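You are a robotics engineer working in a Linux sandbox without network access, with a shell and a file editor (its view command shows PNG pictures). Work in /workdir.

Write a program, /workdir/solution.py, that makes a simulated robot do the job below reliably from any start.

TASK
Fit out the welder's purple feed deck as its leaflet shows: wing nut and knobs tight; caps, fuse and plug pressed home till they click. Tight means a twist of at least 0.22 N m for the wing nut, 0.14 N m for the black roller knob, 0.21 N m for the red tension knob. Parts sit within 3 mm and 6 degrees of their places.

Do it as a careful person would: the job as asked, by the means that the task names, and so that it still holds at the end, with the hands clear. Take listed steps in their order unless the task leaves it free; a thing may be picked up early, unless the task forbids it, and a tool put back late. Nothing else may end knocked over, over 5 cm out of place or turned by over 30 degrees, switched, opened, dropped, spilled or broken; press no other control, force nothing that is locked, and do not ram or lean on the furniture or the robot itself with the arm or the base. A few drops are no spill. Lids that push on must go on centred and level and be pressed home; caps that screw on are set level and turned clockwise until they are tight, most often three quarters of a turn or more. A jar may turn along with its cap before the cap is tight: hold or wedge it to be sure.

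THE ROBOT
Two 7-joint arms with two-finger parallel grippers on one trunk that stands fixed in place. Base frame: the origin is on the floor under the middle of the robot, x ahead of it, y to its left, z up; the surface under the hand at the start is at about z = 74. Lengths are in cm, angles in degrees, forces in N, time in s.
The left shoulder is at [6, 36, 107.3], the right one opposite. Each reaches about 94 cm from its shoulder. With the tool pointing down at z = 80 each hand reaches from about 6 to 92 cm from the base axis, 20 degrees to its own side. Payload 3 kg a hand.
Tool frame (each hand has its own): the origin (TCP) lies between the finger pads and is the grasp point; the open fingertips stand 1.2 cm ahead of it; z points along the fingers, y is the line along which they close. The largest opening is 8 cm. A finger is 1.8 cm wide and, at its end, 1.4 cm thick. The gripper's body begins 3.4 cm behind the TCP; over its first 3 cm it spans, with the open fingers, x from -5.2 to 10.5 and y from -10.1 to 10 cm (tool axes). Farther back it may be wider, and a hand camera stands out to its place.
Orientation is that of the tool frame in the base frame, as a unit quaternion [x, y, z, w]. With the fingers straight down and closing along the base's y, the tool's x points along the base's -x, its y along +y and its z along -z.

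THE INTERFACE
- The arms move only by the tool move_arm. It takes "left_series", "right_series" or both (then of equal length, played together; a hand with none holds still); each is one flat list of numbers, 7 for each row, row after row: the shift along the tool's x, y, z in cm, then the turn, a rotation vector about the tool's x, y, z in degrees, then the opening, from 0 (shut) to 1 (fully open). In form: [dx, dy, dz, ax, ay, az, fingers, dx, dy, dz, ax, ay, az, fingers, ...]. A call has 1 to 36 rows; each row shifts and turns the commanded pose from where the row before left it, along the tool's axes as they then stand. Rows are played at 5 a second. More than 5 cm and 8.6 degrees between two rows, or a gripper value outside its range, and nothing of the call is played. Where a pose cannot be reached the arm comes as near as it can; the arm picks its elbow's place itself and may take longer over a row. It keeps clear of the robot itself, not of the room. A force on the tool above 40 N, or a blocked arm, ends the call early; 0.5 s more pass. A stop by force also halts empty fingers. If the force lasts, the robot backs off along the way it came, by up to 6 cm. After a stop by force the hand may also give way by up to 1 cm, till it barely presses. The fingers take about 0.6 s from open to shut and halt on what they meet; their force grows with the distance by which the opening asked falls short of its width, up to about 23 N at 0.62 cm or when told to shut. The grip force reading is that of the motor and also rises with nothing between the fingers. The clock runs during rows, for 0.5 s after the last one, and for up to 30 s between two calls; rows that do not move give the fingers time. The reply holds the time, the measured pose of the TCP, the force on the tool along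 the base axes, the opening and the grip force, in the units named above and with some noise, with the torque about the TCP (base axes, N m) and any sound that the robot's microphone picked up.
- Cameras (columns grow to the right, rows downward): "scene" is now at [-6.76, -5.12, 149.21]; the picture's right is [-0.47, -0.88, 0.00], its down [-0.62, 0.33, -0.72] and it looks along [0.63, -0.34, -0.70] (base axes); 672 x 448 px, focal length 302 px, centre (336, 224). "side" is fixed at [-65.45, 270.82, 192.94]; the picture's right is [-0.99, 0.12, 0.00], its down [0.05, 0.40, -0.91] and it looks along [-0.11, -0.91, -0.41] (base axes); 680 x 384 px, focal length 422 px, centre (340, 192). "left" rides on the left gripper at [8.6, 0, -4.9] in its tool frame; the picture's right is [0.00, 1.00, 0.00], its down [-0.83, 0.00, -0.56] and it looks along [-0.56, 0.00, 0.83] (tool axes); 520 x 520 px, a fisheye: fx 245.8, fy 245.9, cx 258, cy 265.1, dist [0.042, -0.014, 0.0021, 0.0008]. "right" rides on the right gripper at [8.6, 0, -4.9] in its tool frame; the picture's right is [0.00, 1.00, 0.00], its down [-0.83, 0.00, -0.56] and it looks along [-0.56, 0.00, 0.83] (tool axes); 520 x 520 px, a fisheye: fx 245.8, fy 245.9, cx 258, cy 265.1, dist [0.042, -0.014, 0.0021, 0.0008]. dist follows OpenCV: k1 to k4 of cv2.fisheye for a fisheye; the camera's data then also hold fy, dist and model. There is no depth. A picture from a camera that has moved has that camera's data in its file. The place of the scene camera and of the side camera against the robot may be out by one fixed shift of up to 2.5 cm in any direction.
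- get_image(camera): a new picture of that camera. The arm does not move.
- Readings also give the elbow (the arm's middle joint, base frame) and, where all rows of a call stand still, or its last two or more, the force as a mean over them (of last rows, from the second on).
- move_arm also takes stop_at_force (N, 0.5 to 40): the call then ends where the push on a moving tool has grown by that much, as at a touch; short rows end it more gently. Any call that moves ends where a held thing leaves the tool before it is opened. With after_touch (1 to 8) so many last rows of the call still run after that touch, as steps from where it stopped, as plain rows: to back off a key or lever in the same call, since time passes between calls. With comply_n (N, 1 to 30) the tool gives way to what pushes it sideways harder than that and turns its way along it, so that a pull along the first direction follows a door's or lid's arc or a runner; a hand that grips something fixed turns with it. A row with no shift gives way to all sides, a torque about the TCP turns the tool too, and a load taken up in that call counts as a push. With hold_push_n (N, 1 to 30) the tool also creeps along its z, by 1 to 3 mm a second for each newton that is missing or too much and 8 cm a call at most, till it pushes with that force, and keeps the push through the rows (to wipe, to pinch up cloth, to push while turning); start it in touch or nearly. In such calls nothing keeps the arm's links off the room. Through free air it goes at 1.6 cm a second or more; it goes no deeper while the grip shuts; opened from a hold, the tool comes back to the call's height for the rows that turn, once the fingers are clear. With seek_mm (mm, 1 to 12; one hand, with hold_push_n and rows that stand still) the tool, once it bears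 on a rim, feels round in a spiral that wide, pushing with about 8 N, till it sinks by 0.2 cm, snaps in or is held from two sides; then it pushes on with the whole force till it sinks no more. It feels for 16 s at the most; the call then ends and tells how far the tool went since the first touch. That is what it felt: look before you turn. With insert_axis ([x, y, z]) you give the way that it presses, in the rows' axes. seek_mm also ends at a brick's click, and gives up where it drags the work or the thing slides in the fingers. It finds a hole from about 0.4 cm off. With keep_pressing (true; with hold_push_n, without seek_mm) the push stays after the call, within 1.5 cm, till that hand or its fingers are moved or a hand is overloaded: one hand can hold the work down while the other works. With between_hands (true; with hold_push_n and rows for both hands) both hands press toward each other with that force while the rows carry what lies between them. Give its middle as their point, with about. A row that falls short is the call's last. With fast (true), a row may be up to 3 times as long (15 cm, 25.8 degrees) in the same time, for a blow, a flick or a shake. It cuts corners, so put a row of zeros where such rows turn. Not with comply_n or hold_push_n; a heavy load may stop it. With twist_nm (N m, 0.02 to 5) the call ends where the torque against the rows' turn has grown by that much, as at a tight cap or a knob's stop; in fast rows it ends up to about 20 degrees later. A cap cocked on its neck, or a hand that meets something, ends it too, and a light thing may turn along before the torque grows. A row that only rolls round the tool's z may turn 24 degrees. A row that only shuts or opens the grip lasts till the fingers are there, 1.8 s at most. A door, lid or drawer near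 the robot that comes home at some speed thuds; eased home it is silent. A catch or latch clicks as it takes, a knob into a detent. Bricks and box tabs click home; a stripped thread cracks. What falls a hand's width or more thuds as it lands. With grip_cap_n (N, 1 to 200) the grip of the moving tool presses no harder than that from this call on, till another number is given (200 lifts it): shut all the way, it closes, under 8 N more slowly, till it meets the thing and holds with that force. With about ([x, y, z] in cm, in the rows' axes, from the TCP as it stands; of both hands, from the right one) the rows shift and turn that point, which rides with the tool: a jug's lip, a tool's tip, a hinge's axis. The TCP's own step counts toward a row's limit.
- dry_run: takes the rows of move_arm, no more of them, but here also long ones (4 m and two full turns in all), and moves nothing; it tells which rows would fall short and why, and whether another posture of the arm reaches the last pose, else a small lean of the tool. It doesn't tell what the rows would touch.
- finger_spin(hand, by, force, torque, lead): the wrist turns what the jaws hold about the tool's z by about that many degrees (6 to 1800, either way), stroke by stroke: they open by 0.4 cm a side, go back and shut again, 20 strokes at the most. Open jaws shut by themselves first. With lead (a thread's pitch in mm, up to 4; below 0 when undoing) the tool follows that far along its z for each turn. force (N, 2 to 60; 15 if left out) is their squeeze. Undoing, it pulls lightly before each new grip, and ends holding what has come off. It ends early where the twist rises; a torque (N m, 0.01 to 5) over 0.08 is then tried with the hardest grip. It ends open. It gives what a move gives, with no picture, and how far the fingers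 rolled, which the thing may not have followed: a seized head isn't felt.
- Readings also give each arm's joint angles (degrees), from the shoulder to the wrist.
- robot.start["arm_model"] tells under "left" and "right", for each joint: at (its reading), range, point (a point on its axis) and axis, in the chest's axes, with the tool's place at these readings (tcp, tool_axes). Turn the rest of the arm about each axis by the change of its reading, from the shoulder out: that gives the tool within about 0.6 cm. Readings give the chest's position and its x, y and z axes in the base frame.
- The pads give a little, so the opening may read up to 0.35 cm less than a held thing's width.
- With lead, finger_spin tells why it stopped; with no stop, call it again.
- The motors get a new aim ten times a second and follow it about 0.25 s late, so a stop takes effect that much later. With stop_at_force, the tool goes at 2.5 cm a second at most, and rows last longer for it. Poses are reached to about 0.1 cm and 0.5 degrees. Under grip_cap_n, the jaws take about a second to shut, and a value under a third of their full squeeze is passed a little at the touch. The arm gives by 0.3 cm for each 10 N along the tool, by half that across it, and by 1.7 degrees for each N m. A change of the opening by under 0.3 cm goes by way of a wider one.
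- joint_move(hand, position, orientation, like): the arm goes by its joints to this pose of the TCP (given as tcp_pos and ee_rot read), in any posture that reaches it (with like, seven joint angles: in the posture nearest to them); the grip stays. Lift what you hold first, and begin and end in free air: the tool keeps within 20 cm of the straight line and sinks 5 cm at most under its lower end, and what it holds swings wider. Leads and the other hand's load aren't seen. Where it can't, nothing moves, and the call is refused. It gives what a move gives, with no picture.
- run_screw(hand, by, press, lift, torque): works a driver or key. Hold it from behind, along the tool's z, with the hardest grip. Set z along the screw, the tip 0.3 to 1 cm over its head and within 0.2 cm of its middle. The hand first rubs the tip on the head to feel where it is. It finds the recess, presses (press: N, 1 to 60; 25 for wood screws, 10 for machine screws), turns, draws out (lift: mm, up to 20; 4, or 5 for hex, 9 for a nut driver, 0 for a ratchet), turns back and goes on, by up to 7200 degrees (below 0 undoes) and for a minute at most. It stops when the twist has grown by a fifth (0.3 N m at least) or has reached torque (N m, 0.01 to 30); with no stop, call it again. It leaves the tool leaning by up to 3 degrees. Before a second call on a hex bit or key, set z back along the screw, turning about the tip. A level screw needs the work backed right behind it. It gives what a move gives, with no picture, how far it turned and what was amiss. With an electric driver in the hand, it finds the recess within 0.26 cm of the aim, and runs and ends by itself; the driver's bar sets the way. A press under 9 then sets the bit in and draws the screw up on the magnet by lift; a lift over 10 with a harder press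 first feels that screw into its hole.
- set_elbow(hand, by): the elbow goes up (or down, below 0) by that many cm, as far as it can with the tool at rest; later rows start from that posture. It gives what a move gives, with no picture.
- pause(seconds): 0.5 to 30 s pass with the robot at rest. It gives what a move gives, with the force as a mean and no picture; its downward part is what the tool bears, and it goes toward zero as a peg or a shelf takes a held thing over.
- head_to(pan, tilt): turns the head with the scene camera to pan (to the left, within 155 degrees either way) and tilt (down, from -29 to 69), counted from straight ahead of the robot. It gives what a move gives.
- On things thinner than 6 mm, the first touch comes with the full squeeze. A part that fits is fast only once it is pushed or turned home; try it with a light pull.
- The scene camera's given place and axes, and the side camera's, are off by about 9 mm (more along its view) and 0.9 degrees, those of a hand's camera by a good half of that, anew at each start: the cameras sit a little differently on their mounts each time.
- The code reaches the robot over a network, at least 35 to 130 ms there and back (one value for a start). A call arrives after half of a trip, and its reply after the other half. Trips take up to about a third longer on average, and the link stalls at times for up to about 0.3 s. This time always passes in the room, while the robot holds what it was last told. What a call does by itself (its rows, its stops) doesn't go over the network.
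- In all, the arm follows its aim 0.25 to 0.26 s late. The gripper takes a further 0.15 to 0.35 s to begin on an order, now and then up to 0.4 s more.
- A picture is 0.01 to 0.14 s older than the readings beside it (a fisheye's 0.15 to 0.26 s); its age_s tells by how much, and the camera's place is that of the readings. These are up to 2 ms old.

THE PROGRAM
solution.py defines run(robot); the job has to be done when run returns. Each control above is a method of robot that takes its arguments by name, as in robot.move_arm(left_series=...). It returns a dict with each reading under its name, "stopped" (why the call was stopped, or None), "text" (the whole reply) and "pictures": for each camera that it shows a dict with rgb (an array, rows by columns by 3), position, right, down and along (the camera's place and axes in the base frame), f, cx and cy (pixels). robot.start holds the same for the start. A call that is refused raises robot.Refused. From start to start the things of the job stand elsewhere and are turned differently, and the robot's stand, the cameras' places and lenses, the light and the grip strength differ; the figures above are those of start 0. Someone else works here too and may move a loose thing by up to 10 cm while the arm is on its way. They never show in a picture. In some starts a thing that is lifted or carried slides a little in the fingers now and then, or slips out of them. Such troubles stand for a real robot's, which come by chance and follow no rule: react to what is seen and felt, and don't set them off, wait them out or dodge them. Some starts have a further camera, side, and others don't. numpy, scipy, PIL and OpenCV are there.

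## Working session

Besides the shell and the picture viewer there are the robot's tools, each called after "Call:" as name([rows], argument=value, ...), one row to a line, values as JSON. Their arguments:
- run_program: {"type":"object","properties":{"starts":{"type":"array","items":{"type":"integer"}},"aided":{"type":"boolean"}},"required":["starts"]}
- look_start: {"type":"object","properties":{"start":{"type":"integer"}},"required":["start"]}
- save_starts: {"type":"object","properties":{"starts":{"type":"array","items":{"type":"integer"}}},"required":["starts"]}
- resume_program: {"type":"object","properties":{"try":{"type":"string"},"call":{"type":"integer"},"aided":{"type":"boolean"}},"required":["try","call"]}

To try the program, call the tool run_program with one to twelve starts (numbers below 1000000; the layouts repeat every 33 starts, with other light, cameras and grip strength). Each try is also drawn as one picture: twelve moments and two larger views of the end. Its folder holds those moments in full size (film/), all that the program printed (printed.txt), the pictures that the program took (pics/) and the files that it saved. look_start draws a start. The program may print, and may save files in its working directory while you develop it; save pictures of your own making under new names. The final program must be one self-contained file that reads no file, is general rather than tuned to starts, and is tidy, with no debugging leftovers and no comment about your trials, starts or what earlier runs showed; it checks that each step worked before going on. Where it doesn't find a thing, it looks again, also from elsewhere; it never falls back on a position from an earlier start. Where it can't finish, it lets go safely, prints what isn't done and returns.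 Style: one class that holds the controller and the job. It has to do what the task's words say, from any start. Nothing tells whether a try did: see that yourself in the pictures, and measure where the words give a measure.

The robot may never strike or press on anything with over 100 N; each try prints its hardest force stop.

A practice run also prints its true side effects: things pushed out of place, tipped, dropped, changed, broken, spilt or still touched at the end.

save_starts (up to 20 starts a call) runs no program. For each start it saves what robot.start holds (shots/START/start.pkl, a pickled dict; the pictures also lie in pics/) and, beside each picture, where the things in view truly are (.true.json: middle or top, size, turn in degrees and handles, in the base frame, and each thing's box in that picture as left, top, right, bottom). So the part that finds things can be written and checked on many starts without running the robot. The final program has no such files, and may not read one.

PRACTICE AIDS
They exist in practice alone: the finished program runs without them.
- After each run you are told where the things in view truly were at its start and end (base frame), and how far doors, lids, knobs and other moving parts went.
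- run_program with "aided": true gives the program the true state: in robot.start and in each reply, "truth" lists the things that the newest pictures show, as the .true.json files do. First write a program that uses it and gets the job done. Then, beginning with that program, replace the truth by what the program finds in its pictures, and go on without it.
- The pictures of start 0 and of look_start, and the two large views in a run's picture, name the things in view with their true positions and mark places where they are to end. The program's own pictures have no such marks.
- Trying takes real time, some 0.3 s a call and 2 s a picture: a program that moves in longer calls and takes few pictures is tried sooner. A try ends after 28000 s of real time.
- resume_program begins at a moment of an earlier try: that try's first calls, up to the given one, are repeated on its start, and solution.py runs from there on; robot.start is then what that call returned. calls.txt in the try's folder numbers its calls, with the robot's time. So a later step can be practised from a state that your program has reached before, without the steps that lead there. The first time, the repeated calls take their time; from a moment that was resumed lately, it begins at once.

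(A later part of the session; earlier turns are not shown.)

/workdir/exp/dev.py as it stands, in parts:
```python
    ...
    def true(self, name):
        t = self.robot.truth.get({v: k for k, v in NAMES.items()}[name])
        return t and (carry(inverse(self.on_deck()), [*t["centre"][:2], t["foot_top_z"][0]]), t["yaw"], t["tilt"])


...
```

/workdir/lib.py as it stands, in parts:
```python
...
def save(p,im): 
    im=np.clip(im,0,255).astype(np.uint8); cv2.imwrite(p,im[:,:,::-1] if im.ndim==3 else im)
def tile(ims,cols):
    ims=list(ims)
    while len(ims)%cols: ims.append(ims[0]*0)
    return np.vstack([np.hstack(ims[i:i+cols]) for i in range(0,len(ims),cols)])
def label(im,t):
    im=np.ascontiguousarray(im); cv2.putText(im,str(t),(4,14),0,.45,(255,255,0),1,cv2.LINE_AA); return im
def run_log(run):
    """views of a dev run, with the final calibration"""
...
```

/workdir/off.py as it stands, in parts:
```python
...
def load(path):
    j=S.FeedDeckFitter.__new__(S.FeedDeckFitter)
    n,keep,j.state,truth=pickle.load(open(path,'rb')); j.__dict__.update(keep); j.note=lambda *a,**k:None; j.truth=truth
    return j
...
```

```bash
cd /workdir && cat src/49_class.py src/50_motion.py src/55_looking.py
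```

```text
class Trouble(Exception):
    """A step did not work as planned."""


class FeedDeckFitter:
    """Controls the two arms and fits out the feed deck."""

    def __init__(self, robot):
        self.robot = robot
        self.state = robot.start
        chest = shift(*self.state["chest position"])
        chest[:3, :3] = Rotation.from_matrix(np.transpose(self.state["chest axes"])).as_matrix()
        self.chain = {hand: read_chain(self.state["arm_model"][hand], chest, SIDE[hand]) for hand in HANDS}
        self.offset = {hand: np.zeros(3) for hand in HANDS}
        self.aim = {hand: self.pose(hand) for hand in HANDS}
        self.opening = dict.fromkeys(HANDS, FULL_OPENING)
        self.mount = {hand: np.zeros(6) for hand in HANDS}
        self.hub = {"right": np.array([50.0, -25.0, 100.0]), "left": np.array([50.0, 20.0, 100.0])}
        self.held = dict.fromkeys(HANDS)
        self.things = {}
        self.balance = dict.fromkeys(HANDS)
        self.parked = set()
        self.resting = {}
        for hand in HANDS:
            self.note_rest(hand)

    # ---- Readings and calls ----

    def pose(self, hand):
        pose = shift(*self.state[hand + "_tcp_pos"] + self.offset[hand])
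        pose[:3, :3] = Rotation.from_quat(self.state[hand + "_ee_rot"]).as_matrix()
        return pose

    def joints(self, hand):
        return np.array(self.state[hand + "_joint angles"], float)

    def width(self, hand):
        return self.state[hand + "_width"]

    def force(self, hand):
        return np.array(self.state.get(hand + "_mean force", self.state[hand + "_contact_force"]), float)

    def call(self, hand, control, /, **arguments):
        """Uses a control that leaves the hand's aim where the hand ends. Returns why it stopped."""
        self.state = getattr(self.robot, control)(**arguments)
        self.aim[hand] = self.pose(hand)
        return self.state["stopped"]

    def play(self, hand, poses, rest=0, **options):
        """Leads the hand's aim through the poses, a row for each. Returns why it stopped."""
        poses = list(poses)
        poses += [poses[-1] if poses else self.aim[hand]] * rest
        for first in range(0, len(poses), 36):
            aim, series = self.aim[hand], []
            for pose in poses[first:first + 36]:
                row = inverse(aim) @ pose
                series += [*row[:3, 3], *rotation_vector(row), self.opening[hand] / FULL_OPENING]
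                aim = pose
            stopped = self.call(hand, "move_arm", **{hand + "_series": [round(float(v), 5) for v in series]}, **options)
            if stopped:
                return stopped
            if "hold_push_n" not in options and gap(aim, self.aim[hand])[0] < 1.5:
                self.aim[hand] = aim
        return None

    def slide(self, hand, goal, step=2.0, rest=0, **options):
        return self.play(hand, way_poses(self.aim[hand], goal, step=step), rest, **options)

    def set_fingers(self, hand, opening, **options):
        self.opening[hand] = float(np.clip(opening, 0, FULL_OPENING))
        return self.play(hand, [], rest=3, **options)

    def settle(self, hand, goal, within=0.04):
        """Works off the play in the joints till the measured pose is the goal."""
        for _ in range(8):
            error = goal @ inverse(self.pose(hand))
            offset, twist = goal[:3, 3] - self.pose(hand)[:3, 3], rotation_vector(error)
            if np.linalg.norm(offset * [1, 1, 0.4]) < within and np.linalg.norm(twist) < 0.6:
                break
            aim = shift(*(self.aim[hand][:3, 3] + 0.7 * offset)) @ turn(*0.6 * twist) \
                @ shift(*-self.aim[hand][:3, 3]) @ self.aim[hand]
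            if self.slide(hand, aim):
                break

    # ---- Keeping clear of things ----

    def add_thing(self, name, solids, pose):
        corners = carry(pose, np.vstack([piece["corners"] for piece in solids]))
        self.things[name] = {"solids": solids, "pose": pose, "low": corners.min(0), "high": corners.max(0)}

    def slack(self, points, ignore=()):
        """Least room that the points (x, y, z, radius) have, up to 3 cm."""
        least = 3.0
        centres, radii = points[:, :3], points[:, 3]
        low, high = centres - radii[:, None] - least, centres + radii[:, None] + least
        lowest, highest = low.min(0), high.max(0)
        for name, thing in self.things.items():
            if name in ignore or (thing["low"] > highest).any() or (thing["high"] < lowest).any():
                continue
            near = ((low < thing["high"]) & (high > thing["low"])).all(1)
            if near.any():
                least = min(least, (clearance(thing["solids"], thing["pose"], centres[near]) - radii[near]).min())
        return least

    def hand_slack(self, pose, opening, ignore=(), load=None):
        points = hand_points(opening)
        if load is not None:
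            points = np.vstack([points, load])
        return self.slack(placed(pose, points), ignore)

    def arm_slack(self, hand, joints, pose):
        """Room between this arm and the things, and between it and the other arm at its rest."""
        arm = arm_points(self.chain[hand], joints)
        mine, theirs = np.vstack([arm, placed(pose, HAND_BALLS)]), self.resting[OTHER[hand]]
        apart = np.linalg.norm(mine[:, None, :3] - theirs[:, :3], axis=2) - mine[:, 3:] - theirs[:, 3]
        return min(self.slack(arm), apart.min() - 2.0)

    def note_rest(self, hand):
        self.resting[hand] = np.vstack([arm_points(self.chain[hand], self.joints(hand)), placed(self.pose(hand), HAND_BALLS)])

    def follow(self, hand, joints, poses):
        """The posture in which the arm ends when led through the poses; None if it would fail or touch."""
        for pose in poses:
            before, joints = joints, solve_joints(self.chain[hand], joints, pose)
            if joints is None or np.abs(joints - before).max() > 25 or self.arm_slack(hand, joints, pose) < 0:
                return None
        return joints

    def postures(self, hand, pose):
        """Yields postures that reach the pose and keep clear, the plainest first."""
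        chain, side = self.chain[hand], SIDE[hand]
        reach = pose[:3, 3] - 20 * pose[:3, 2] - chain["points"][0]
        if np.linalg.norm(reach) > 81:
            return
        bearing = bearing_of(chain, pose)
        roll = wrap(side * (split_turn(pose)[1] - bearing) + 45) - 45
        far = np.hypot(*reach[:2])
        joints = np.array([-side * bearing, far - 40, 0, 215 - 1.7 * far, 0, 55, roll])
        for swivel in (0, 20, 40, 60, -20, -40):
            found = solve_joints(chain, joints, pose, -side * swivel, rounds=30)
            if found is not None:
                if self.arm_slack(hand, found, pose) >= 0:
                    yield found

    def can_repose(self, hand, start, end):
        """Whether the arm can go from one posture to another by its joints."""
        for share in np.linspace(0.1, 0.9, 5 + int(np.abs(end - start).max() / 15)):
            between = start + share * (end - start)
            tool = forward(self.chain[hand], between)[3]
            if self.arm_slack(hand, between, tool) < -0.5 or self.room(hand, tool) < 1.2:
                return False
        return True

    def room(self, hand, pose):
        """Room of the hand as it is now, with what it holds, at this pose."""
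        return self.hand_slack(pose, self.width(hand), load=self.load(hand))

    def ways(self, hand, start, goal):
        """Yields the corners before and after the leg on which the hand turns, the shortest way first."""
        def raised(pose, height):
            return shift(z=max(0.0, TABLE + height - pose[2, 3])) @ pose

        def at_hub(pose):
            return shift(*(self.hub[hand] - pose[:3, 3])) @ pose

        yield [start], [goal]
        for height in (9, 13, 18, 24):
            if TABLE + height > min(start[2, 3], goal[2, 3]):
                yield [start, raised(start, height)], [raised(goal, height), goal]
        for height in (0, 13, 20):
            yield [start, raised(start, height), at_hub(start)], [at_hub(goal), raised(goal, height), goal]

    def plan_way(self, hand, goal, then=()):
        """Rows that lead to the goal in a posture from which the arm can go on through the poses of then.

        Returns the rows before a change of posture, that posture (or None) and the rows after it; or None.
        """
        def rows(corners, laps=0):
            legs = [way_poses(a, b, laps) for a, b in zip(corners, corners[1:]) if laps or max(gap(a, b)) > 0.01]
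            return [pose for leg in legs for pose in leg + leg[-1:]]

        def free(poses):
            for a, b in zip(poses, poses[1:]):
                for pose in way_poses(a, b, step=1.5):
                    need = min(1.2, *(room + 0.15 * np.hypot(*(pose - end)[:2, 3]) - 0.1 for end, room in ends))
                    if self.room(hand, pose) < need:
                        return False
            return True

        chain, start, now = self.chain[hand], self.aim[hand], self.joints(hand)
        ends = [(pose, self.room(hand, pose)) for pose in (start, goal)]
        finals = [joints for joints in self.postures(hand, goal) if self.follow(hand, joints, then) is not None]
        if not finals or ends[1][1] < 0:
            return None
        swing = SIDE[hand] * (finals[0][6] - now[6]) + bearing_of(chain, goal) - bearing_of(chain, start)
        laps = round((swing - wrap(split_turn(goal)[1] - split_turn(start)[1])) / 360)
        fallback = None
        for before, after in self.ways(hand, start, goal):
            first, second = rows(before), rows([before[-1], after[0]], laps) + rows(after)
            between = self.follow(hand, now, first) if free([start, *first, *second]) else None
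            if between is None:
                continue
            direct = self.follow(hand, between, [*second, *then]) is not None
            for final in finals[:3]:
                wanted = self.follow(hand, final, [*second[::-1], before[-1]])
                if wanted is None:
                    continue
                if direct and np.linalg.norm(forward(chain, wanted)[1][3] - forward(chain, between)[1][3]) < 9:
                    return [], None, first + second
                if self.can_repose(hand, between, wanted):
                    return first, wanted, second
            if direct and fallback is None:
                fallback = [], None, first + second
        return fallback

    def go(self, hand, goal, then=()):
        """Takes the hand through free air to the goal. Returns False, unmoved, if there is no way."""
        self.park(OTHER[hand])
        return self.travel(hand, goal, then)

    def park(self, hand):
        """Takes the hand out of the other one's way."""
        if hand not in self.parked:
            if not any(self.travel(hand, tool_pose(place, yaw)) for place in PARKING[hand] for yaw in (0, -60 * SIDE[hand])):
                raise Trouble(f"the {hand} arm finds no way to its rest")
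            self.parked.add(hand)
            self.note_rest(hand)

    def travel(self, hand, goal, then=()):
        plan = self.plan_way(hand, goal, then)
        if plan is None:
            return False
        self.parked.discard(hand)
        first, posture, second = plan
        stopped = self.play(hand, first)
        if posture is not None and not stopped:
            pose = self.aim[hand]
            stopped = self.call(hand, "joint_move", hand=hand, position=(pose[:3, 3] - self.offset[hand]).tolist(),
                                like=posture.tolist(), orientation=Rotation.from_matrix(pose[:3, :3]).as_quat().tolist())
        stopped = stopped or self.play(hand, second)
        if stopped:
            raise Trouble(f"the {hand} arm was stopped on its way ({stopped})")
        return True

    # ---- Looking ----

    def look(self, hand):
        self.play(hand, [], rest=1)
        return self.see(hand, self.robot.get_image(camera=hand)["pictures"][hand])

    def see(self, hand, picture):
        view = make_view(picture, self.pose(hand), self.width(hand), self.mount[hand], self.offset[hand])
        view["balance"] = self.balance[hand]
        self.note(view=view, hand=hand)
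        return view

    def covers(self, point, but=(), reach=25.0):
        """The things near a point, which may hide it."""
        return [(thing["solids"], thing["pose"]) for name, thing in self.things.items()
                if name not in (*but, "table", "wall", "unseen") and
                np.linalg.norm(np.clip(point, thing["low"], thing["high"]) - point) < reach]

    def look_at(self, hand, point, distance, but=(), yaw=0.0, steep=90.0, unlike=()):
        """A picture of a point, as nearly as may be with that yaw and that steep; None if the hand finds
        no place for one. It keeps away from the places of the pictures in unlike."""
        seen_at = CAMERA + distance * unit([-0.2, 0, 1])
        covers, options = self.covers(point, but), []
        for turned, lean in itertools.product(range(0, 360, 30), range(-48, 49, 12)):
            tool = facing(point, seen_at, yaw + turned, lean)
            eye = carry(tool, CAMERA)
            toward = unit(eye - point)
            cost = abs(np.degrees(np.arcsin(toward[2])) - steep) + abs(wrap(turned)) / 6 + sum(
                100 * max(0.0, 0.6 - np.linalg.norm(toward - unit(view["camera"][:3, 3] - point))) for view in unlike)
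            options.append((cost, tool, eye))
        for _, tool, eye in sorted(options, key=lambda option: option[0])[:70]:
            if self.room(hand, tool) > 1.5 and not any(hidden(*cover, eye, point[None])[0] for cover in covers) \
                    and self.go(hand, tool):
                return self.look(hand)
        return None

    # ---- Getting to know the table ----

    def find_deck(self):
        """Places the deck roughly. Returns a first picture from each hand."""
        views = {hand: self.see(hand, self.robot.start["pictures"][hand]) for hand in HANDS}
        self.add_thing("table", [solid(rectangle(110, 300), -5, 0, drawn="")], shift(75, 0, TABLE))
        self.add_thing("unseen", [solid(rectangle(110, 300), 0, 17, drawn="")], shift(75, 0, TABLE))
        for position in (None, (45, 15, 112), (55, 25, 108), (38, 30, 112)):
            if position is not None:
                for hand in HANDS:
                    if self.go(hand, tool_pose(np.multiply(position, [1, SIDE[hand], 1]))):
                        views[hand] = self.look(hand)
            for view in views.values():
                deck, score = spot_deck(view)
                deck, share = fit_edges(DECK, deck, [view], [2, 2, 0.5, 0.5, 0.5, 5], (10, 6, 4, 3, 2, 2))
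                self.note("deck", score, share)
                if score > 0.45 and share > 0.55:
                    self.add_thing("deck", DECK, shift(*deck[:2, 3], TABLE) @ turn(z=yaw_of(deck)))
                    return views
        raise Trouble("the feed deck is not to be seen")

    def on_deck(self, *position):
        return self.things["deck"]["pose"] @ shift(*position)

    def map_room(self, views, margin):
        """Notes the wall at the table's right edge and the leaflets behind the deck."""
        deck = self.on_deck()
        start = deck @ turn(z=-90) @ shift(20, -5)
        edge = table_edge(views, start, 50)
        if edge is not None:
            self.add_thing("wall", [solid(rectangle(20, 300, 10), -TABLE, 150, drawn="")], start @ shift(edge + 0.4 - margin))
        for index, (pose, score) in enumerate(spot_leaflets(views, deck)):
            self.things.pop(f"leaflet {index}", None)
            if score > 0.45:
                if not margin:
                    pose = fit_edges(LEAFLET, pose, views, [1, 1, 0, 0, 0, 2], (6, 4, 3, 2), [(DECK, deck)])[0]
                self.add_thing(f"leaflet {index}", LEAFLET, pose @ shift(-margin))
            self.note("leaflet", pose[:2, 3] - deck[:2, 3], yaw_of(pose), score, "edge", edge)

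    def calibrate(self, hand, views, shots):
        """Fits the camera's seat on the hand to pictures of the deck from all sides. The right hand's pictures
        place the deck; the left arm's readings are then shifted to agree with them."""
        deck, share = self.on_deck(), 0.0
        for shot in (None, *shots):
            if shot is not None:
                place, yaw, lean = shot
                tool = self.on_deck() @ tool_pose(place, yaw, lean)
                inward = unit((self.chain[hand]["points"][0] - tool[:3, 3]) * [1, 1, 0])
                if not any(self.go(hand, shift(*(back * inward + 0.4 * back * UP)) @ tool) for back in range(0, 21, 4)):
                    continue
                views.append(self.look(hand))
            reaches = (14, 10, 6, 4, 3, 2) if len(views) < 4 else (6, 4, 3, 2, 1.5)
            start, spread = (deck, [1.5, 1.5, 0.02, 0, 0, 2]) if hand == "right" else (self.on_deck(), [0.1, 0.1, 0.02, 0, 0, 0])
            deck, share = fit_edges(DECK, shift(*start[:2, 3], TABLE) @ turn(z=yaw_of(start)), views, spread, reaches,
                                    mount=self.mount[hand])
            if hand == "right":
                self.add_thing("deck", DECK, deck)
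            self.note("mount", hand, self.mount[hand], deck[:3, 3], yaw_of(deck), share)
        if share < 0.55 or len(views) < 4:
            raise Trouble(f"the {hand} camera's pictures do not fit the deck")
        self.offset[hand] = (self.on_deck() - deck)[:3, 3]
        self.aim[hand] = shift(*self.offset[hand]) @ self.aim[hand]
        for view in views:
            view["camera"] = shift(*self.offset[hand]) @ view["camera"]
        self.balance[hand] = balance(views, self.on_deck())
        for view in views:
            view["balance"] = self.balance[hand]

    def survey(self):
        """Calibrates both cameras and takes pictures of the whole work place."""
        first = self.find_deck()
        for view in first.values():
            view["balance"] = balance([view], self.on_deck())
        self.map_room(list(first.values()), margin=2.0)
        self.add_thing("unseen", [solid(rectangle(110, 300), 0, 10.6, drawn="")], shift(75, 0, TABLE))
        self.hub = {hand: self.on_deck(-14, 16 + 20 * SIDE[hand], 25)[:3, 3] for hand in HANDS}
        views = []
        for hand, shots, spots in (
                ("left", [((0, 6, 19), yaw, 0) for yaw in (-90, 0, 90, 180)] + [((0, 5, 18), -40, 30)],
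                 [(-20, 24), (-4, 27), (15, 26)]),
                ("right", [((0, 0, 19), 0, 20), *(((-1, -6, 14), yaw, 0) for yaw in (-90, 0, 90, 180))],
                 [(-21, 0), (-20, -25), (2, -27), (23, -27), (15, -9), (15, 7)]))[::-1]:
            taken = [first[hand]]
            self.calibrate(hand, taken, shots)
            for spot in spots:
                taken.append(self.look_at(hand, self.on_deck(*spot, 0.5)[:3, 3], 23))
            views += [view for view in taken if view is not None]
        self.map_room(views, margin=0.0)
        return views
```

```bash
cd /workdir && cat src/60_handling.py src/65_fitting.py exp/dev.py exp/m1.py exp/m2.py exp/r0.py exp/r1.py off.py lib.py show.sh t15.py
```

```text
    # ---- Choosing how to hold a part ----

    def load(self, hand):
        """Points, in the tool's frame, of what the hand holds."""
        if self.held[hand] is None:
            return None
        points = carry(self.held[hand]["seat"], PARTS[self.held[hand]["name"]]["corners"])
        return np.c_[points, np.full(len(points), 0.05)]

    def in_reach(self, hand, pose):
        return next(self.postures(hand, pose), None) is not None

    def grasp_options(self, name):
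        """All ways to take the part where it stands, the plainest first. With a skew the fingers turn it as they shut."""
        spec, pose = PARTS[name], self.things[name]["pose"]
        floor, options = self.things[name]["low"][2] + 0.08, {}
        for (rank, hold), spin in itertools.product(enumerate(spec["grips"]), range(0, 360, spec["period"] or 15)):
            frame = pose @ turn(z=spin) @ hold["frame"]
            if abs(frame[2, 1]) > 0.2 or name == "spool" and frame[2, 0] < 0.85:
                continue
            tips = frame[2, 3] - 0.7
            for tips, flip, lean, aside, skew in itertools.product(
                    {tips, max(tips, floor)}, (-90, 90), LEANS, (0, 0.5, -0.5), (0, -15, 15, -30, 30) if hold["length"] else (0,)):
                yaw, slant = yaw_of(frame @ turn(z=90)) + flip, np.radians(abs(lean))
                square = shift(*frame[:2, 3]) @ turn(z=yaw) \
                    @ tool_pose((aside, 0, tips + FINGERTIP * np.cos(slant) + 0.9 * np.sin(slant)), 0, lean)
                askew = np.radians(abs(skew))
                options.setdefault((*np.round(square[:3].ravel(), 2), skew), {
                    "name": name, "tool": shift(*frame[:3, 3]) @ turn(z=skew) @ shift(*-frame[:3, 3]) @ square,
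                    "seat": inverse(square) @ pose, "width": hold["width"], "lean": lean, "skew": skew,
                    "span": hold["width"] * np.cos(askew) + hold["length"] * np.sin(askew),
                    "cost": abs(lean) + 3 * (lean > 0) + 14 * abs(aside) + 2 * abs(skew) + abs(wrap(yaw)) / 30
                    + 6 * rank * (spec["period"] != 90) + 15 * (tips > frame[2, 3] - 0.5) + 40 * (1 - frame[2, 0]) * (name == "spool")})
        return sorted(options.values(), key=lambda option: option["cost"])

    def can_take(self, hand, grasp):
        """Whether the hand gets round the part and away with it; notes the opening that it needs."""
        tool, part_itself = grasp["tool"], (grasp["name"],)
        if np.linalg.norm(tool[:3, 3] - 20 * tool[:3, 2] - self.chain[hand]["points"][0]) > 81:
            return False
        way = [tool, *(tool @ shift(z=-back) for back in (1, 2.5, HOVER)), shift(z=1.5) @ tool, shift(z=LIFT) @ tool]
        for spare, need in ((1.2, 0.4), (0.6, 0.15)):
            grasp["opening"], grasp["tight"] = grasp["span"] + spare, need < 0.4
            if all(self.hand_slack(pose, grasp["opening"]) >= 0 and
                   self.hand_slack(shift(z=need) @ pose, grasp["opening"], part_itself) >= need for pose in way):
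                return self.hand_slack(tool, grasp["span"] + 0.3) >= 0 and self.in_reach(hand, tool) and self.in_reach(hand, way[3])
        return False

    def seatings(self, hand, grasp):
        """Ways to bring the held part to its place: its pose when seated, and how far above that the
        fingers have to let go. The lowest and roomiest first."""
        spec = PARTS[grasp["name"]]
        opening = FULL_OPENING if grasp["name"] == "spool" else grasp["width"] + 0.5
        found = []
        for yaw, over in itertools.product(range(0, 360, 30 if spec["fixing"] == "screw" else spec["period"] or 15),
                                           (np.eye(4), shift(z=spec["height"]) @ turn(y=180))[:1 + spec["two_sided"]]):
            target = self.on_deck() @ spec["seat"] @ turn(z=yaw) @ over
            tool = target @ inverse(grasp["seat"])
            if tool[2, 2] > (0.1 if grasp["name"] == "spool" else -0.4):
                continue
            short, room = spec["travel"] + 0.4, 0.0
            for lower in np.r_[np.arange(spec["travel"] + 0.2, 0.05, -0.25), 0.0]:
                slack = self.hand_slack(shift(z=lower) @ tool, opening, (grasp["name"],))
                if slack < 0.06:
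                    break
                short, room = lower, slack
            if short <= (spec["travel"] - 0.5) * (spec["fixing"] != "screw"):
                found.append({"target": target, "tool": tool, "short": short,
                              "cost": short * 4 - 3 * min(room, 0.6) + abs(split_turn(tool)[1] - 10) / 60})
        for seating in sorted(found, key=lambda seating: seating["cost"]):
            if self.in_reach(hand, shift(z=seating["short"]) @ seating["tool"]):
                yield seating

    def tilt(self, name, pose):
        """How far the part is from standing as it has to."""
        return min(tilt_of(pose), 180 - tilt_of(pose)) if PARTS[name]["two_sided"] else tilt_of(pose)

    def righting(self, grasp):
        """The tool's pose over the origin that sets the held part down as upright as the table allows."""
        spec, points = PARTS[grasp["name"]], hand_points(grasp["width"] + 0.7)
        best = None
        for lean in grasp["lean"] + np.arange(-120, 121, 3):
            tool = tool_pose((0, 0, 0), 0, lean)
            pose = tool @ grasp["seat"]
            tool = shift(*-pose[:2, 3], -carry(pose, spec["corners"])[:, 2].min()) @ tool
            if abs(lean) < 65 and (carry(tool, points[:, :3])[:, 2] > points[:, 3] - 0.01).all():
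                if best is None or self.tilt(grasp["name"], pose) < best[1]:
                    best = tool, self.tilt(grasp["name"], pose)
        return best or (None, 180.0)

    def choose_grasp(self, name):
        """A grasp from which the part goes straight onto the deck, or else one that fetches or rights it."""
        options, spec = self.grasp_options(name), PARTS[name]
        tipped = self.tilt(name, self.things[name]["pose"]) > 10
        best = None
        for hand, grasp in itertools.product(HANDS, options):
            cost = grasp["cost"] + 40 * (hand == "left") * (name != "spool")
            if best and cost > best["cost"] or grasp["skew"] or spec["fixing"] == "screw" and (grasp["lean"] or tipped or grasp["cost"] >= 7):
                continue
            seating = next(self.seatings(hand, grasp), None) if self.can_take(hand, grasp) else None
            if seating is not None:
                cost += 8 * grasp["tight"] + 10 * min(seating["short"], 1.0) + seating["short"]
                if best is None or cost < best["cost"]:
                    best = dict(grasp, hand=hand, direct=True, cost=cost)
        if best is not None:
            return best
        if tipped:
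            options.sort(key=lambda grasp: grasp["cost"] + 3 * self.righting(grasp)[1])
        for grasp, hand in itertools.product(options, HANDS):
            if self.can_take(hand, grasp):
                return dict(grasp, hand=hand, direct=False)
        raise Trouble(f"no hand gets at the {name}")

    # ---- Taking and setting down ----

    def held_pose(self, hand):
        return self.pose(hand) @ self.held[hand]["seat"]

    def move_by(self, hand, offset, step=1.0, rest=0, **options):
        return self.slide(hand, shift(*offset) @ self.aim[hand], step, rest, **options)

    def feel(self, hand, way, force=3.0):
        """Moves slowly along the way till the hand meets something. Returns whether it did."""
        return bool(self.move_by(hand, way, step=0.13, stop_at_force=force))

    def refit(self, name, views, spread=0.4, reaches=(8, 5, 3, 2, 1.5)):
        """Corrects the place of a standing part by pictures of it. Returns the share of its edges that match."""
        spec, pose = PARTS[name], self.things[name]["pose"]
        pose, share = fit_edges(spec["solids"], pose, views, [spread, spread, 0, 0, 0, 8 * bool(spec["period"])], reaches,
                                self.covers(pose[:3, 3], but=(name,)))
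        self.note("refit", name, (inverse(self.on_deck()) @ pose)[:3, 3], "yaw", yaw_of(pose), "share", share, "true", self.true(name))
        self.add_thing(name, spec["solids"], pose)
        return share

    def take(self, grasp):
        hand, name = grasp["hand"], grasp["name"]
        tool = grasp["tool"]
        self.park(OTHER[hand])
        self.set_fingers(hand, grasp["opening"])
        if not self.go(hand, tool @ shift(z=-HOVER), [tool, shift(z=LIFT) @ tool]):
            raise Trouble(f"the {hand} hand finds no way to the {name}")
        self.refit(name, [*grasp["views"], self.look(hand)])
        pose = self.things[name]["pose"]
        tool = pose @ inverse(grasp["seat"])
        self.slide(hand, tool @ shift(z=-2.0))
        self.settle(hand, tool @ shift(z=-2.0), within=0.06)
        if self.move_by(hand, 2.0 * tool[:3, 2], step=0.25, stop_at_force=5):
            self.tell(hand, "blocked")
            raise Trouble(f"the fingers met something on their way round the {name}")
        self.settle(hand, tool, within=0.08)
        self.set_fingers(hand, 0.0)
        self.tell(hand, "shut")
        if abs(self.width(hand) + 0.12 - grasp["width"]) > 0.3:
            raise Trouble(f"the fingers did not close on the {name}")
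        seat = inverse(self.pose(hand)) @ pose
        seat[1, 3] = grasp["seat"][1, 3]
        self.held[hand] = {"name": name, "seat": seat, "seen": seat}
        self.held[hand]["seen"] = self.seen_in_hand(hand, [0.05, 0.05, 0.05, 0, 0, 0])[0]
        del self.things[name]
        if self.move_by(hand, LIFT * UP):
            raise Trouble(f"the {name} was lost in lifting it")

    def seen_in_hand(self, hand, spread):
        """The pose in the tool's frame that fits a new picture of the held part, and the share that matches."""
        held, view = self.held[hand], self.look(hand)
        pose = view["tool"] @ held["seen"]
        axes = shift(*view["tool"][:3, 3]) @ turn(z=yaw_of(view["tool"] @ turn(z=90)) - 90)
        pose, share = fit_edges(PARTS[held["name"]]["solids"], pose, [view], spread, (10, 6, 4, 3, 2, 1.5), axes=axes)
        seen = inverse(view["tool"]) @ pose
        true = self.robot.truth.get({v: k for k, v in NAMES.items()}[held["name"]])
        self.note("hold", held["name"], "moved", seen[:3, 3] - held["seen"][:3, 3], rotation_vector(seen @ inverse(held["seen"])), "share", share,
                  "true-seat", true and (inverse(view["tool"]) @ true_pose(true))[:3, 3] - held["seat"][:3, 3], true and true["tilt"], "w", float(self.width(hand)))
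        return seen, share

    def check_hold(self, hand):
        """Looks whether the part has slid in the fingers since it was last seen there."""
        held = self.held[hand]
        seen, share = self.seen_in_hand(hand, [0.01, 0.01, 0.4, 0.2, 0.7, 2 * bool(PARTS[held["name"]]["period"])])
        slid, turned = gap(seen, held["seen"])
        if slid > 0.07 or turned > 2:
            held["seat"] = seen @ inverse(held["seen"]) @ held["seat"]
            held["seen"] = seen

    def insert(self, hand, seating):
        name = self.held[hand]["name"]
        spec = PARTS[name]
        target = self.on_deck() @ spec["seat"] @ turn(z=seating["yaw"])

        def tool_at(height):
            return shift(z=height) @ target @ inverse(self.held[hand]["seat"])

        if not self.go(hand, tool_at(spec["travel"] + 1.5), [tool_at(seating["short"])]):
            raise Trouble(f"the {hand} hand finds no way to the place of the {name}")
        self.check_hold(hand)
        self.slide(hand, tool_at(spec["travel"] + 0.35), step=0.5)
        self.settle(hand, tool_at(spec["travel"] + 0.35), within=0.025)
        self.checkpoint(name + " over")
        self.tell(hand, "over", (inverse(self.on_deck()) @ self.held_pose(hand))[:3, 3])
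        touched = self.feel(hand, -UP * (spec["travel"] + 0.35 - (seating["short"] or -0.5)))
        self.play(hand, [], rest=2)
        self.tell(hand, "down", touched, (inverse(self.on_deck()) @ self.held_pose(hand))[:3, 3])

    def let_go(self, hand, pose):
        name = self.held[hand]["name"]
        self.set_fingers(hand, self.width(hand) + 0.7)
        self.held[hand] = None
        self.add_thing(name, PARTS[name]["solids"], pose)
        self.move_by(hand, UP * max(3.0, PARTS[name]["travel"] + 1))

    def note(self, *words, view=None, hand=None):
        import pickle
        if not hasattr(self, "logfile"):
            self.logfile = open("log.txt", "w"); self.shots = []
            np.set_printoptions(precision=2, suppress=True, linewidth=200)
        if view is not None:
            held = self.held[hand] and dict(self.held[hand])
            self.shots.append(dict(hand=hand, tool=view["tool"], nominal=shift(*-self.offset[hand])@view["nominal"], opening=self.width(hand), time=self.state["time"], held=held,
                                   things={n: t["pose"] for n, t in self.things.items()}, truth=getattr(self.robot, "truth", None) and dict(self.robot.truth)))
            words = ("picture", len(self.shots) - 1, hand, view["tool"][:3, 3], "yaw", split_turn(view["tool"])[1], "tip", np.linalg.norm(split_turn(view["tool"])[0]))
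            pickle.dump(dict(shots=self.shots, mount=self.mount, offset=self.offset, balance=self.balance, things={n: t["pose"] for n, t in self.things.items()}), open("log.pkl", "wb"))
        self.logfile.write(f"[{getattr(self.robot, 'count', 0)}] {self.state['time']:.1f} " + " ".join(f"{w:.2f}" if isinstance(w, (float, np.floating)) else str(w) for w in words) + "\n"); self.logfile.flush()

    def checkpoint(self, tag):
        import pickle
        keep = {k: v for k, v in self.__dict__.items() if k not in ("robot", "state", "logfile", "shots")}
        pickle.dump((self.robot.count, keep, self.state, self.robot.truth), open(f"ck_{tag}.pkl".replace(" ", "_"), "wb"))
        self.note("CHECKPOINT", tag)

    @classmethod
    def resumed(cls, robot, path):
        import pickle
        self = cls.__new__(cls)
        self.robot = Spy(robot)
        self.robot.count, keep, self.state, self.robot.truth = pickle.load(open(path, "rb"))
        self.__dict__.update(keep)
        return self

    def tell(self, hand, *words):
        s = self.state
        self.note(*words, "| at", (inverse(self.on_deck()) @ self.pose(hand))[:3, 3], "yaw", split_turn(self.pose(hand))[1], "F", self.force(hand), "T", np.array(s[hand + "_ft_torque"]), "w", float(self.width(hand)),
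                  float(s[hand + "_finger_force"]), s.get("stopped"), s.get("sound", ""))

    def true(self, name):
        t = self.robot.truth.get({v: k for k, v in NAMES.items()}[name])
        return t and (carry(inverse(self.on_deck()), [*t["centre"][:2], t["foot_top_z"][0]]), t["yaw"], t["tilt"])


NAMES={'brake washer':'brake washer','blue wire spool':'spool','spool washer':'spool washer','spool collar':'collar','drive roller':'drive roller','inlet guide':'inlet guide','outlet guide':'outlet guide','pressure arm':'pressure arm','idler bearing':'idler bearing','wing nut':'wing nut','black roller knob':'black knob','yellow bearing cap':'yellow cap','green pivot cap':'green cap','red tension knob':'red knob','orange fuse':'fuse','polarity plug':'plug'}


def true_pose(t):
    n=NAMES[t['name']]; p=shift(*t['centre'][:2],t['foot_top_z'][0])@turn(z=t['yaw'])
    if n=='spool' and t['tilt']>45: p=shift(*t['centre'])@turn(y=-90)@shift(z=-2.2)
    if n=='pressure arm': p=p@shift(y=.55)
    return p


class Spy:
    def __init__(self, robot):
        self.inner, self.count, self.truth, self.Refused, self.start = robot, 0, {}, robot.Refused, robot.start
        self.keep(robot.start); self.file = open("replies.txt", "w")

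    def keep(self, reply):
        for t in reply.get("truth") or []:
            self.truth[t["name"]] = t

    def __getattr__(self, name):
        def call(**arguments):
            self.count += 1
            reply = getattr(self.inner, name)(**arguments)
            self.keep(reply)
            extra = [l for l in reply["text"].split("\n") if not l.startswith(("left_", "right_", "chest", "head", "time"))]
            self.file.write(f"[{self.count}] {name} { {k: (len(v) // 7 if 'series' in k else v) for k, v in arguments.items() if k not in ('like', 'orientation', 'position')} } {' '.join(extra)[:400] if name != 'get_image' else ''}\n"); self.file.flush()
            return reply
        return call


def seed(j):
    deck=j.on_deck()
    j.things.pop('unseen',None)
    j.add_thing('cradle',CRADLE,deck@shift(-3.3,25.9))
    j.add_thing('jig',[solid(rectangle(40,60,0,66.5),0,6,drawn='')],deck)
    j.add_thing('holder',HOLDER,deck@shift(-7.45,-31))
    for t in j.robot.truth.values():
        if t['name'] in NAMES: j.add_thing(NAMES[t['name']],PARTS[NAMES[t['name']]]['solids'],true_pose(t))


BACK={v:k for k,v in NAMES.items()}
def reseed(j,name):
    t=j.robot.truth[BACK[name]]
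    j.add_thing(name,PARTS[name]['solids'],shift(z=j.on_deck()[2,3]-74)@true_pose(t))
def pick(j,name):
    p=j.things[name]['pose'][:3,3]+[0,0,.5]
    v=j.look_at('right',p,13,(name,),steep=75)
    reseed(j,name)
    j.refit(name,[v])
    g=j.choose_grasp(name); g['views']=[v]; j.note('grasp',name,g['hand'],g['direct'],g['lean'],split_turn(g['tool'])[1],g['opening'])
    j.take(g)
    g['seat']=j.held[g['hand']]['seat']
    return g
def lost(j,name,e):
    j.note('TROUBLE',e); j.held['right']=None; j.move_by('right',5*UP); j.set_fingers('right',8); j.look('right'); j.note('true',j.true(name)); reseed(j,name)
def fetch(j,name):
  for attempt in range(3):
   try:
    g=pick(j,name)
    s=next(j.seatings(g['hand'],g)); j.note('seating',s['short'],s['yaw'],split_turn(s['tool'])[1])
    j.insert(g['hand'],s)
    return g['hand'],s
   except Trouble as e: lost(j,name,e)


def run(robot):
    j=FeedDeckFitter(Spy(robot)); j.survey(); seed(j); j.checkpoint('surveyed')
    import os; print(os.getcwd(), os.path.exists('/workdir/runs'))

def screw_test(j,h,name):
    for stroke in range(4):
        for k in range(6):
            st=j.play(h,[j.aim[h]@turn(z=a) for a in (7.5,15,22.5,30)],rest=2,hold_push_n=4,twist_nm=0.3)
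            j.tell(h,'turn',stroke,k)
            if st or abs(j.state[h+'_ft_torque'][2])>.25: return
        j.set_fingers(h,j.width(h)+.7); j.play(h,[j.aim[h]@turn(z=-a) for a in range(20,181,20)]); j.set_fingers(h,0)

def run(robot):
    j=FeedDeckFitter.resumed(robot,'/workdir/runs/012_start5/ck_surveyed.pkl')
    for name in ('drive roller','black knob','inlet guide','outlet guide','pressure arm','idler bearing','green cap'):
        hand,s=fetch(j,name)
        j.checkpoint(name+' in')
        if name=='black knob': screw_test(j,hand,name)
        if name=='green cap':
            for k in range(6): j.move_by(hand,-.1*UP,rest=2); j.tell(hand,'press')
        j.let_go(hand,j.on_deck()@PARTS[name]['seat']); j.look(hand); j.note('true',j.true(name)); j.checkpoint(name+' done')
import sys,pickle,time,numpy as np
sys.path.insert(0,'/workdir')
import solution as S
from solution import *
np.set_printoptions(precision=2,suppress=True,linewidth=200)
def load(path):
    j=S.FeedDeckFitter.__new__(S.FeedDeckFitter)
    n,keep,j.state,truth=pickle.load(open(path,'rb')); j.__dict__.update(keep); j.note=lambda *a,**k:None; j.truth=truth
    return j
import glob
def prep(run,upto):
    j=load(glob.glob(f'/workdir/runs/{run}/ck_surveyed.pkl')[0])
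    for h in HANDS:
        q=next(j.postures(h,tool_pose(PARKING[h][0]))); j.resting[h]=np.vstack([arm_points(j.chain[h],q),placed(tool_pose(PARKING[h][0]),HAND_BALLS)])
    for n,spec in PARTS.items():
        if n==upto: break
        j.add_thing(n,spec['solids'],j.on_deck()@spec['seat'])
    return j
def why(j,name,k=4):
    R=[]
    for g in j.grasp_options(name):
        tool=g['tool']; op=g['span']+.6
        way=[tool,*(tool@shift(z=-b) for b in (1,2.5,HOVER)),shift(z=1.5)@tool,shift(z=LIFT)@tool]
        s=min(j.hand_slack(shift(z=.15)@p,op,(name,)) for p in way)
        R.append((s,g,way,op))
    R.sort(key=lambda r:-r[0]); c=0; nr=0
    print(name,(j.things[name]['pose'][:2,3]-j.on_deck()[:2,3]),round(yaw_of(j.things[name]['pose'])),len(R),'free',sum(r[0]>=.15 for r in R))
    for s,g,way,op in R:
        reach=[h for h in HANDS if j.in_reach(h,g['tool']) and j.in_reach(h,way[3])]
        if not reach:
            nr+=1
            if nr>2: continue
        per={t:min(j.hand_slack(shift(z=.15)@p,op,[o for o in j.things if o!=t]) for p in way) for t in j.things}
        print('  %.2f'%s,'lean',g['lean'],'yaw',round(split_turn(g['tool'])[1]),'skew',g['skew'],reach,{t:round(v,2) for t,v in per.items() if v<.3}); c+=bool(reach)
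        if c>=k: break
"""offline: all module-level code of the solution plus helpers"""
import json,glob,pickle,time,sys,os
for f in sorted(glob.glob('/workdir/src/[1-4]*.py')):
    if '49_' not in f: exec(compile(open(f).read(),f,'exec'))
np.set_printoptions(precision=3,suppress=True,linewidth=200)
CAM=np.eye(4); CAM[:3,3]=8.6,0,-4.9
def loadv(path,x=np.zeros(6),opening=8.,tool=None):
    global CAM
    c=json.load(open(path.replace('.png','.json'))); c['rgb']=cv2.imread(path)[:,:,::-1].copy()
    v=make_view(c,np.eye(4),opening,x)
    v=make_view(c,v['nominal']@inverse(CAM) if tool is None else tool,opening,x); v['path']=path
    return v
def start_of(s): return pickle.load(open(f'/workdir/shots/{s}/start.pkl','rb'))
def _cam():
    st=start_of(1); p=shift(*st['right_tcp_pos']); p[:3,:3]=Rotation.from_quat(st['right_ee_rot']).as_matrix()
    return inverse(p)@make_view(st['pictures']['right'],p,8,np.zeros(6))['nominal']
CAM=_cam()
def truth_of(s): return {t['name']:t for t in json.load(open(f'/workdir/shots/{s%33}/pics/000_scene.true.json'))['things']}
def overlay(v,items,centre,half,S,col=(0,255,255),rot=True,covers=(),r=12):
    c=project(v['lens'],v['camera'],np.array(centre,float)); n=int(2*half*S)
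    M=np.array([[S,0,n/2-S*c[0]],[0,S,n/2-S*c[1]]]); 
    if rot: M=np.array([[-S,0,n/2+S*c[0]],[0,-S,n/2+S*c[1]]])
    im=cv2.warpAffine(v['rgb'],M,(n,n),flags=cv2.INTER_CUBIC)
    for sol,pose in items:
        e=visible_edges(sol,pose,v['camera'][:3,3]); P=carry(pose,e[:,:3])
        if len(P)==0: continue
        P=P[in_sight(v,P,covers)]
        uv=project(v['lens'],v['camera'],P)@M[:,:2].T+M[:,2]
        for p in uv: cv2.circle(im,(int(p[0]*16),int(p[1]*16)),r,col,-1,cv2.LINE_AA,4)
    return im
def save(p,im): 
    im=np.clip(im,0,255).astype(np.uint8); cv2.imwrite(p,im[:,:,::-1] if im.ndim==3 else im)
def tile(ims,cols):
    ims=list(ims)
    while len(ims)%cols: ims.append(ims[0]*0)
    return np.vstack([np.hstack(ims[i:i+cols]) for i in range(0,len(ims),cols)])
def label(im,t):
    im=np.ascontiguousarray(im); cv2.putText(im,str(t),(4,14),0,.45,(255,255,0),1,cv2.LINE_AA); return im
def run_log(run):
    """views of a dev run, with the final calibration"""
    d=glob.glob(f'/workdir/runs/{run}')[0]; L=pickle.load(open(d+'/log.pkl','rb')); V=[]
    files={h:sorted(glob.glob(f'{d}/pics/*_{h}.png')) for h in HANDS}; pos={f:np.array(json.load(open(f[:-3]+'json'))['position']) for h in HANDS for f in files[h]}
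    for s in L['shots']:
        f=next(f for f in files[s['hand']] if np.linalg.norm(pos[f]-s['nominal'][:3,3])<.02); files[s['hand']]=files[s['hand']][files[s['hand']].index(f)+1:]
        v=loadv(f,L['mount'][s['hand']],s['opening'],s['tool']); v['camera']=shift(*L.get('offset',{}).get(s['hand'],np.zeros(3)))@v['camera']; v.update(things=s.get('things'),truth=s.get('truth'),hand=s['hand'],balance=L['balance'][s['hand']],time=s['time'],held=s['held'],opening=s['opening']); V.append(v)
    return V,L
#!/bin/bash
cd /workdir; d=$(ls -d runs/* | tail -1); [ -n "$2" ] && d=$(ls -d runs/$2*); echo $d; grep -vE "picture|CHECKPOINT${1:+|$1}" $d/log.txt | sed 's/array//g; s/stopped in row \([0-9]*\) ([a-z]* hand): \(.\{30\}\).*/STOP\1 \2/; s/  */ /g' | cut -c1-200; grep -iE "click|thud|crack|leant|limit|short|sound" $d/replies.txt | sed 's/[a-z]* joints allow[^]]*]//g' | cut -c1-260; date
from off import *
import glob
for f in sys.argv[1:]:
  j=load(glob.glob(f'runs/{f}/ck_surveyed.pkl')[0]); out=[]; T=time.time()
  for h in HANDS:
    q=next(j.postures(h,tool_pose(PARKING[h][0]))); j.resting[h]=np.vstack([arm_points(j.chain[h],q),placed(tool_pose(PARKING[h][0]),HAND_BALLS)])
  for n,spec in PARTS.items():
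    t=time.time()
    try:
        g=j.choose_grasp(n); z=next(j.seatings(g['hand'],g))['short'] if g['direct'] else 0
        out.append(f"{n[:3]}:{g['hand'][0]}{'' if g['direct'] else '*'}{g['lean'] or ''}"+(f"s{g['skew']}" if g['skew'] else '')+('t' if g['tight'] else '')+(f"/{z:.1f}" if z else '')+(f"({time.time()-t:.0f}s)" if time.time()-t>3 else ''))
    except Trouble: out.append(f"{n[:3]}:NONE{j.things[n]['pose'][:2,3]-j.on_deck()[:2,3]}")
    j.add_thing(n,spec['solids'],j.on_deck()@spec['seat'])
  print(f,' '.join(out),round(time.time()-T),flush=True)
```

```bash
cd /workdir && ls runs | tail -8 && cat runs/018_start13/log.txt | cut -c1-160 | head -60 && python3 -c "
import json
d=json.load(open('shots/13/pics/000_scene.true.json'))
for t in d['things']: print({k:v for k,v in t.items() if k not in ('box',)})
" | cut -c1-260
```

```text
016_start5
017_start13
017_start16
017_start5
018_start13
018_start18
018_start2
018_start29
[0] 0.0 picture 0 right [ 45.12 -40.13 106.14] yaw 0.00 tip 0.00
[0] 0.0 picture 1 left [ 56.38  12.27 106.65] yaw 0.00 tip 0.00
[0] 0.0 deck 0.65 0.87
[0] 0.0 leaflet [24.02 72.99] -0.02 0.78 edge 18.60
[0] 0.0 leaflet [19.    7.99] -4.02 0.74 edge 18.60
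[0] 0.0 mount right [ 0.07 -0.01 -0.02 -0.16 -0.42 -0.33] [ 60.54 -15.95  74.  ] 0.05 0.87
[4] 7.3 picture 2 right [ 60.56 -16.07  93.19] yaw 0.23 tip 20.04
[4] 7.3 mount right [ 0.   -0.8  -0.41 -0.32 -0.28 -0.33] [ 59.72 -15.93  74.  ] 0.00 0.87
[7] 12.2 picture 3 right [ 58.69 -21.93  87.97] yaw -89.84 tip 0.16
[7] 12.2 mount right [-0.05 -0.81 -0.39 -0.29 -0.26 -0.28] [ 59.72 -15.97  74.  ] -0.04 0.86
[10] 16.6 picture 4 right [ 58.7  -21.95  88.04] yaw 0.00 tip 0.11
[10] 16.6 mount right [-0.03 -0.8  -0.4  -0.3  -0.29 -0.33] [ 59.72 -15.97  74.01] 0.01 0.88
[13] 21.1 picture 5 right [ 58.66 -21.9   87.98] yaw 90.00 tip 0.23
[13] 21.1 mount right [-0.03 -0.79 -0.38 -0.26 -0.28 -0.31] [ 59.73 -15.97  74.01] -0.02 0.86
[18] 29.0 picture 6 right [ 58.76 -21.91  88.  ] yaw 179.66 tip 0.32
[18] 29.0 mount right [-0.03 -0.79 -0.38 -0.25 -0.28 -0.3 ] [ 59.73 -15.97  74.01] -0.02 0.86
[21] 36.3 picture 7 right [ 46.42 -15.95  90.88] yaw -0.12 tip 11.94
[24] 39.1 picture 8 right [ 46.2  -37.16  90.89] yaw 29.83 tip 11.98
[27] 42.0 picture 9 right [ 68.38 -39.    91.04] yaw 29.83 tip 11.98
[30] 46.8 picture 10 right [ 78.82 -36.24  91.12] yaw 120.01 tip 12.50
[33] 52.1 picture 11 right [ 78.76 -24.91  92.31] yaw -0.23 tip 0.51
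[36] 54.8 picture 12 right [78.62 -8.97 92.15] yaw -0.23 tip 0.51
[36] 54.8 mount left [ 0.04 -0.06  0.62 -0.01  0.14 -0.34] [ 59.72 -15.97  74.  ] -0.02 0.87
[41] 65.1 picture 13 left [59.72 -9.75 93.15] yaw -90.00 tip 0.16
[41] 65.1 mount left [ 0.08 -0.27  0.62 -0.01  0.05 -0.44] [ 59.56 -15.97  74.  ] -0.02 0.87
[44] 69.5 picture 14 left [ 59.67 -10.    93.03] yaw -0.11 tip 0.23
[44] 69.5 mount left [ 0.07 -0.33  0.62 -0.1   0.06 -0.42] [ 59.55 -15.95  74.  ] -0.02 0.88
[48] 75.6 picture 15 left [59.73 -9.97 93.04] yaw 90.16 tip 0.23
[48] 75.6 mount left [ 0.08 -0.31  0.62 -0.08  0.06 -0.44] [ 59.56 -15.94  74.  ] -0.02 0.88
[52] 85.6 picture 16 left [59.73 -9.97 93.01] yaw -179.77 tip 0.36
[52] 85.6 mount left [ 0.08 -0.3   0.62 -0.08  0.05 -0.41] [ 59.57 -15.94  74.  ] -0.02 0.88
[55] 92.1 picture 17 left [ 59.79 -10.97  91.98] yaw -40.06 tip 29.84
[55] 92.1 mount left [ 0.07 -0.28  0.59 -0.08  0.07 -0.41] [ 59.57 -15.94  74.04] -0.02 0.88
[58] 96.3 picture 18 left [47.42  7.99 90.95] yaw -0.12 tip 11.94
[61] 99.0 picture 19 left [63.45 11.03 91.03] yaw -0.12 tip 11.94
[65] 105.0 picture 20 left [78.69 16.67 90.98] yaw 59.93 tip 11.77
[65] 105.0 leaflet [24.27 73.36] 0.03 0.77 edge 18.40
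[65] 105.0 leaflet [19.9   8.17] -3.30 0.77 edge 18.40
[65] 105.0 CHECKPOINT surveyed
{'name': 'brake washer', 'centre': [53.2, 13.5, 75.5], 'size': [4.0, 4.0, 0.4], 'yaw': -90.0, 'tilt': 0, 'foot_top_z': [75.3, 75.7]}
{'name': 'blue wire spool', 'centre': [59.3, 9.5, 79.5], 'size': [9.8, 9.8, 4.4], 'yaw': -90.0, 'tilt': 90, 'foot_top_z': [74.6, 84.4]}
{'name': 'spool washer', 'centre': [53.1, 5.9, 75.5], 'size': [3.6, 3.6, 0.4], 'yaw': -94.0, 'tilt': 0, 'foot_top_z': [75.3, 75.7]}
{'name': 'spool collar', 'centre': [67.2, 4.9, 74.7], 'size': [2.4, 2.4, 1.4], 'yaw': -48.0, 'tilt': 0, 'foot_top_z': [74.0, 75.4]}
{'name': 'drive roller', 'centre': [47.3, -34.9, 74.6], 'size': [3.0, 3.0, 1.2], 'yaw': 157.0, 'tilt': 0, 'foot_top_z': [74.0, 75.2]}
{'name': 'inlet guide', 'centre': [47.1, -16.5, 75.6], 'size': [3.4, 1.3, 3.3], 'yaw': -42.0, 'tilt': 0, 'foot_top_z': [74.0, 77.3]}
{'name': 'outlet guide', 'centre': [72.8, -35.9, 75.6], 'size': [3.4, 1.3, 3.3], 'yaw': -117.0, 'tilt': 0, 'foot_top_z': [74.0, 77.3]}
{'name': 'pressure arm', 'centre': [64.8, -46.5, 75.3], 'size': [12.2, 3.1, 2.7], 'yaw': 108.0, 'tilt': 0, 'foot_top_z': [74.0, 76.7]}
{'name': 'idler bearing', 'centre': [50.9, -51.7, 74.4], 'size': [2.4, 2.4, 0.8], 'yaw': 101.0, 'tilt': 0, 'foot_top_z': [74.0, 74.8]}
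{'name': 'wing nut', 'centre': [73.7, 4.7, 75.2], 'size': [4.6, 2.2, 2.4], 'yaw': -27.0, 'tilt': 0, 'foot_top_z': [74.0, 76.4]}
{'name': 'black roller knob', 'centre': [41.7, -21.7, 74.9], 'size': [2.6, 2.6, 1.8], 'yaw': 96.0, 'tilt': 0, 'foot_top_z': [74.0, 75.8]}
{'name': 'yellow bearing cap', 'centre': [54.2, -39.2, 74.6], 'size': [1.4, 1.4, 1.3], 'yaw': 65.0, 'tilt': 0, 'foot_top_z': [74.0, 75.3]}
{'name': 'green pivot cap', 'centre': [70.9, -41.7, 74.6], 'size': [1.7, 1.7, 1.3], 'yaw': 169.0, 'tilt': 0, 'foot_top_z': [74.0, 75.3]}
{'name': 'red tension knob', 'centre': [73.3, -46.9, 75.3], 'size': [2.8, 2.8, 2.6], 'yaw': -126.0, 'tilt': 0, 'foot_top_z': [74.0, 76.6]}
{'name': 'orange fuse', 'centre': [74.9, -42.0, 75.3], 'size': [1.6, 1.2, 2.7], 'yaw': -129.0, 'tilt': 0, 'foot_top_z': [74.0, 76.7]}
{'name': 'polarity plug', 'centre': [37.1, -37.7, 75.8], 'size': [3.2, 1.4, 3.6], 'yaw': -56.0, 'tilt': 0, 'foot_top_z': [74.0, 77.6]}
```

```bash
cd /workdir && cat > t21.py <<'E'
from lib import *
V,L=run_log('018_start13')
ims=[label(cv2.resize(v['rgb'][::-1,::-1].copy(),(390,390),interpolation=cv2.INTER_AREA),i) for i,v in enumerate(V) if i>=2]
save('v/a.png',tile(ims,5))
E
rm -f v/a.png; python3 t21.py
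```

```text
(no output)
```

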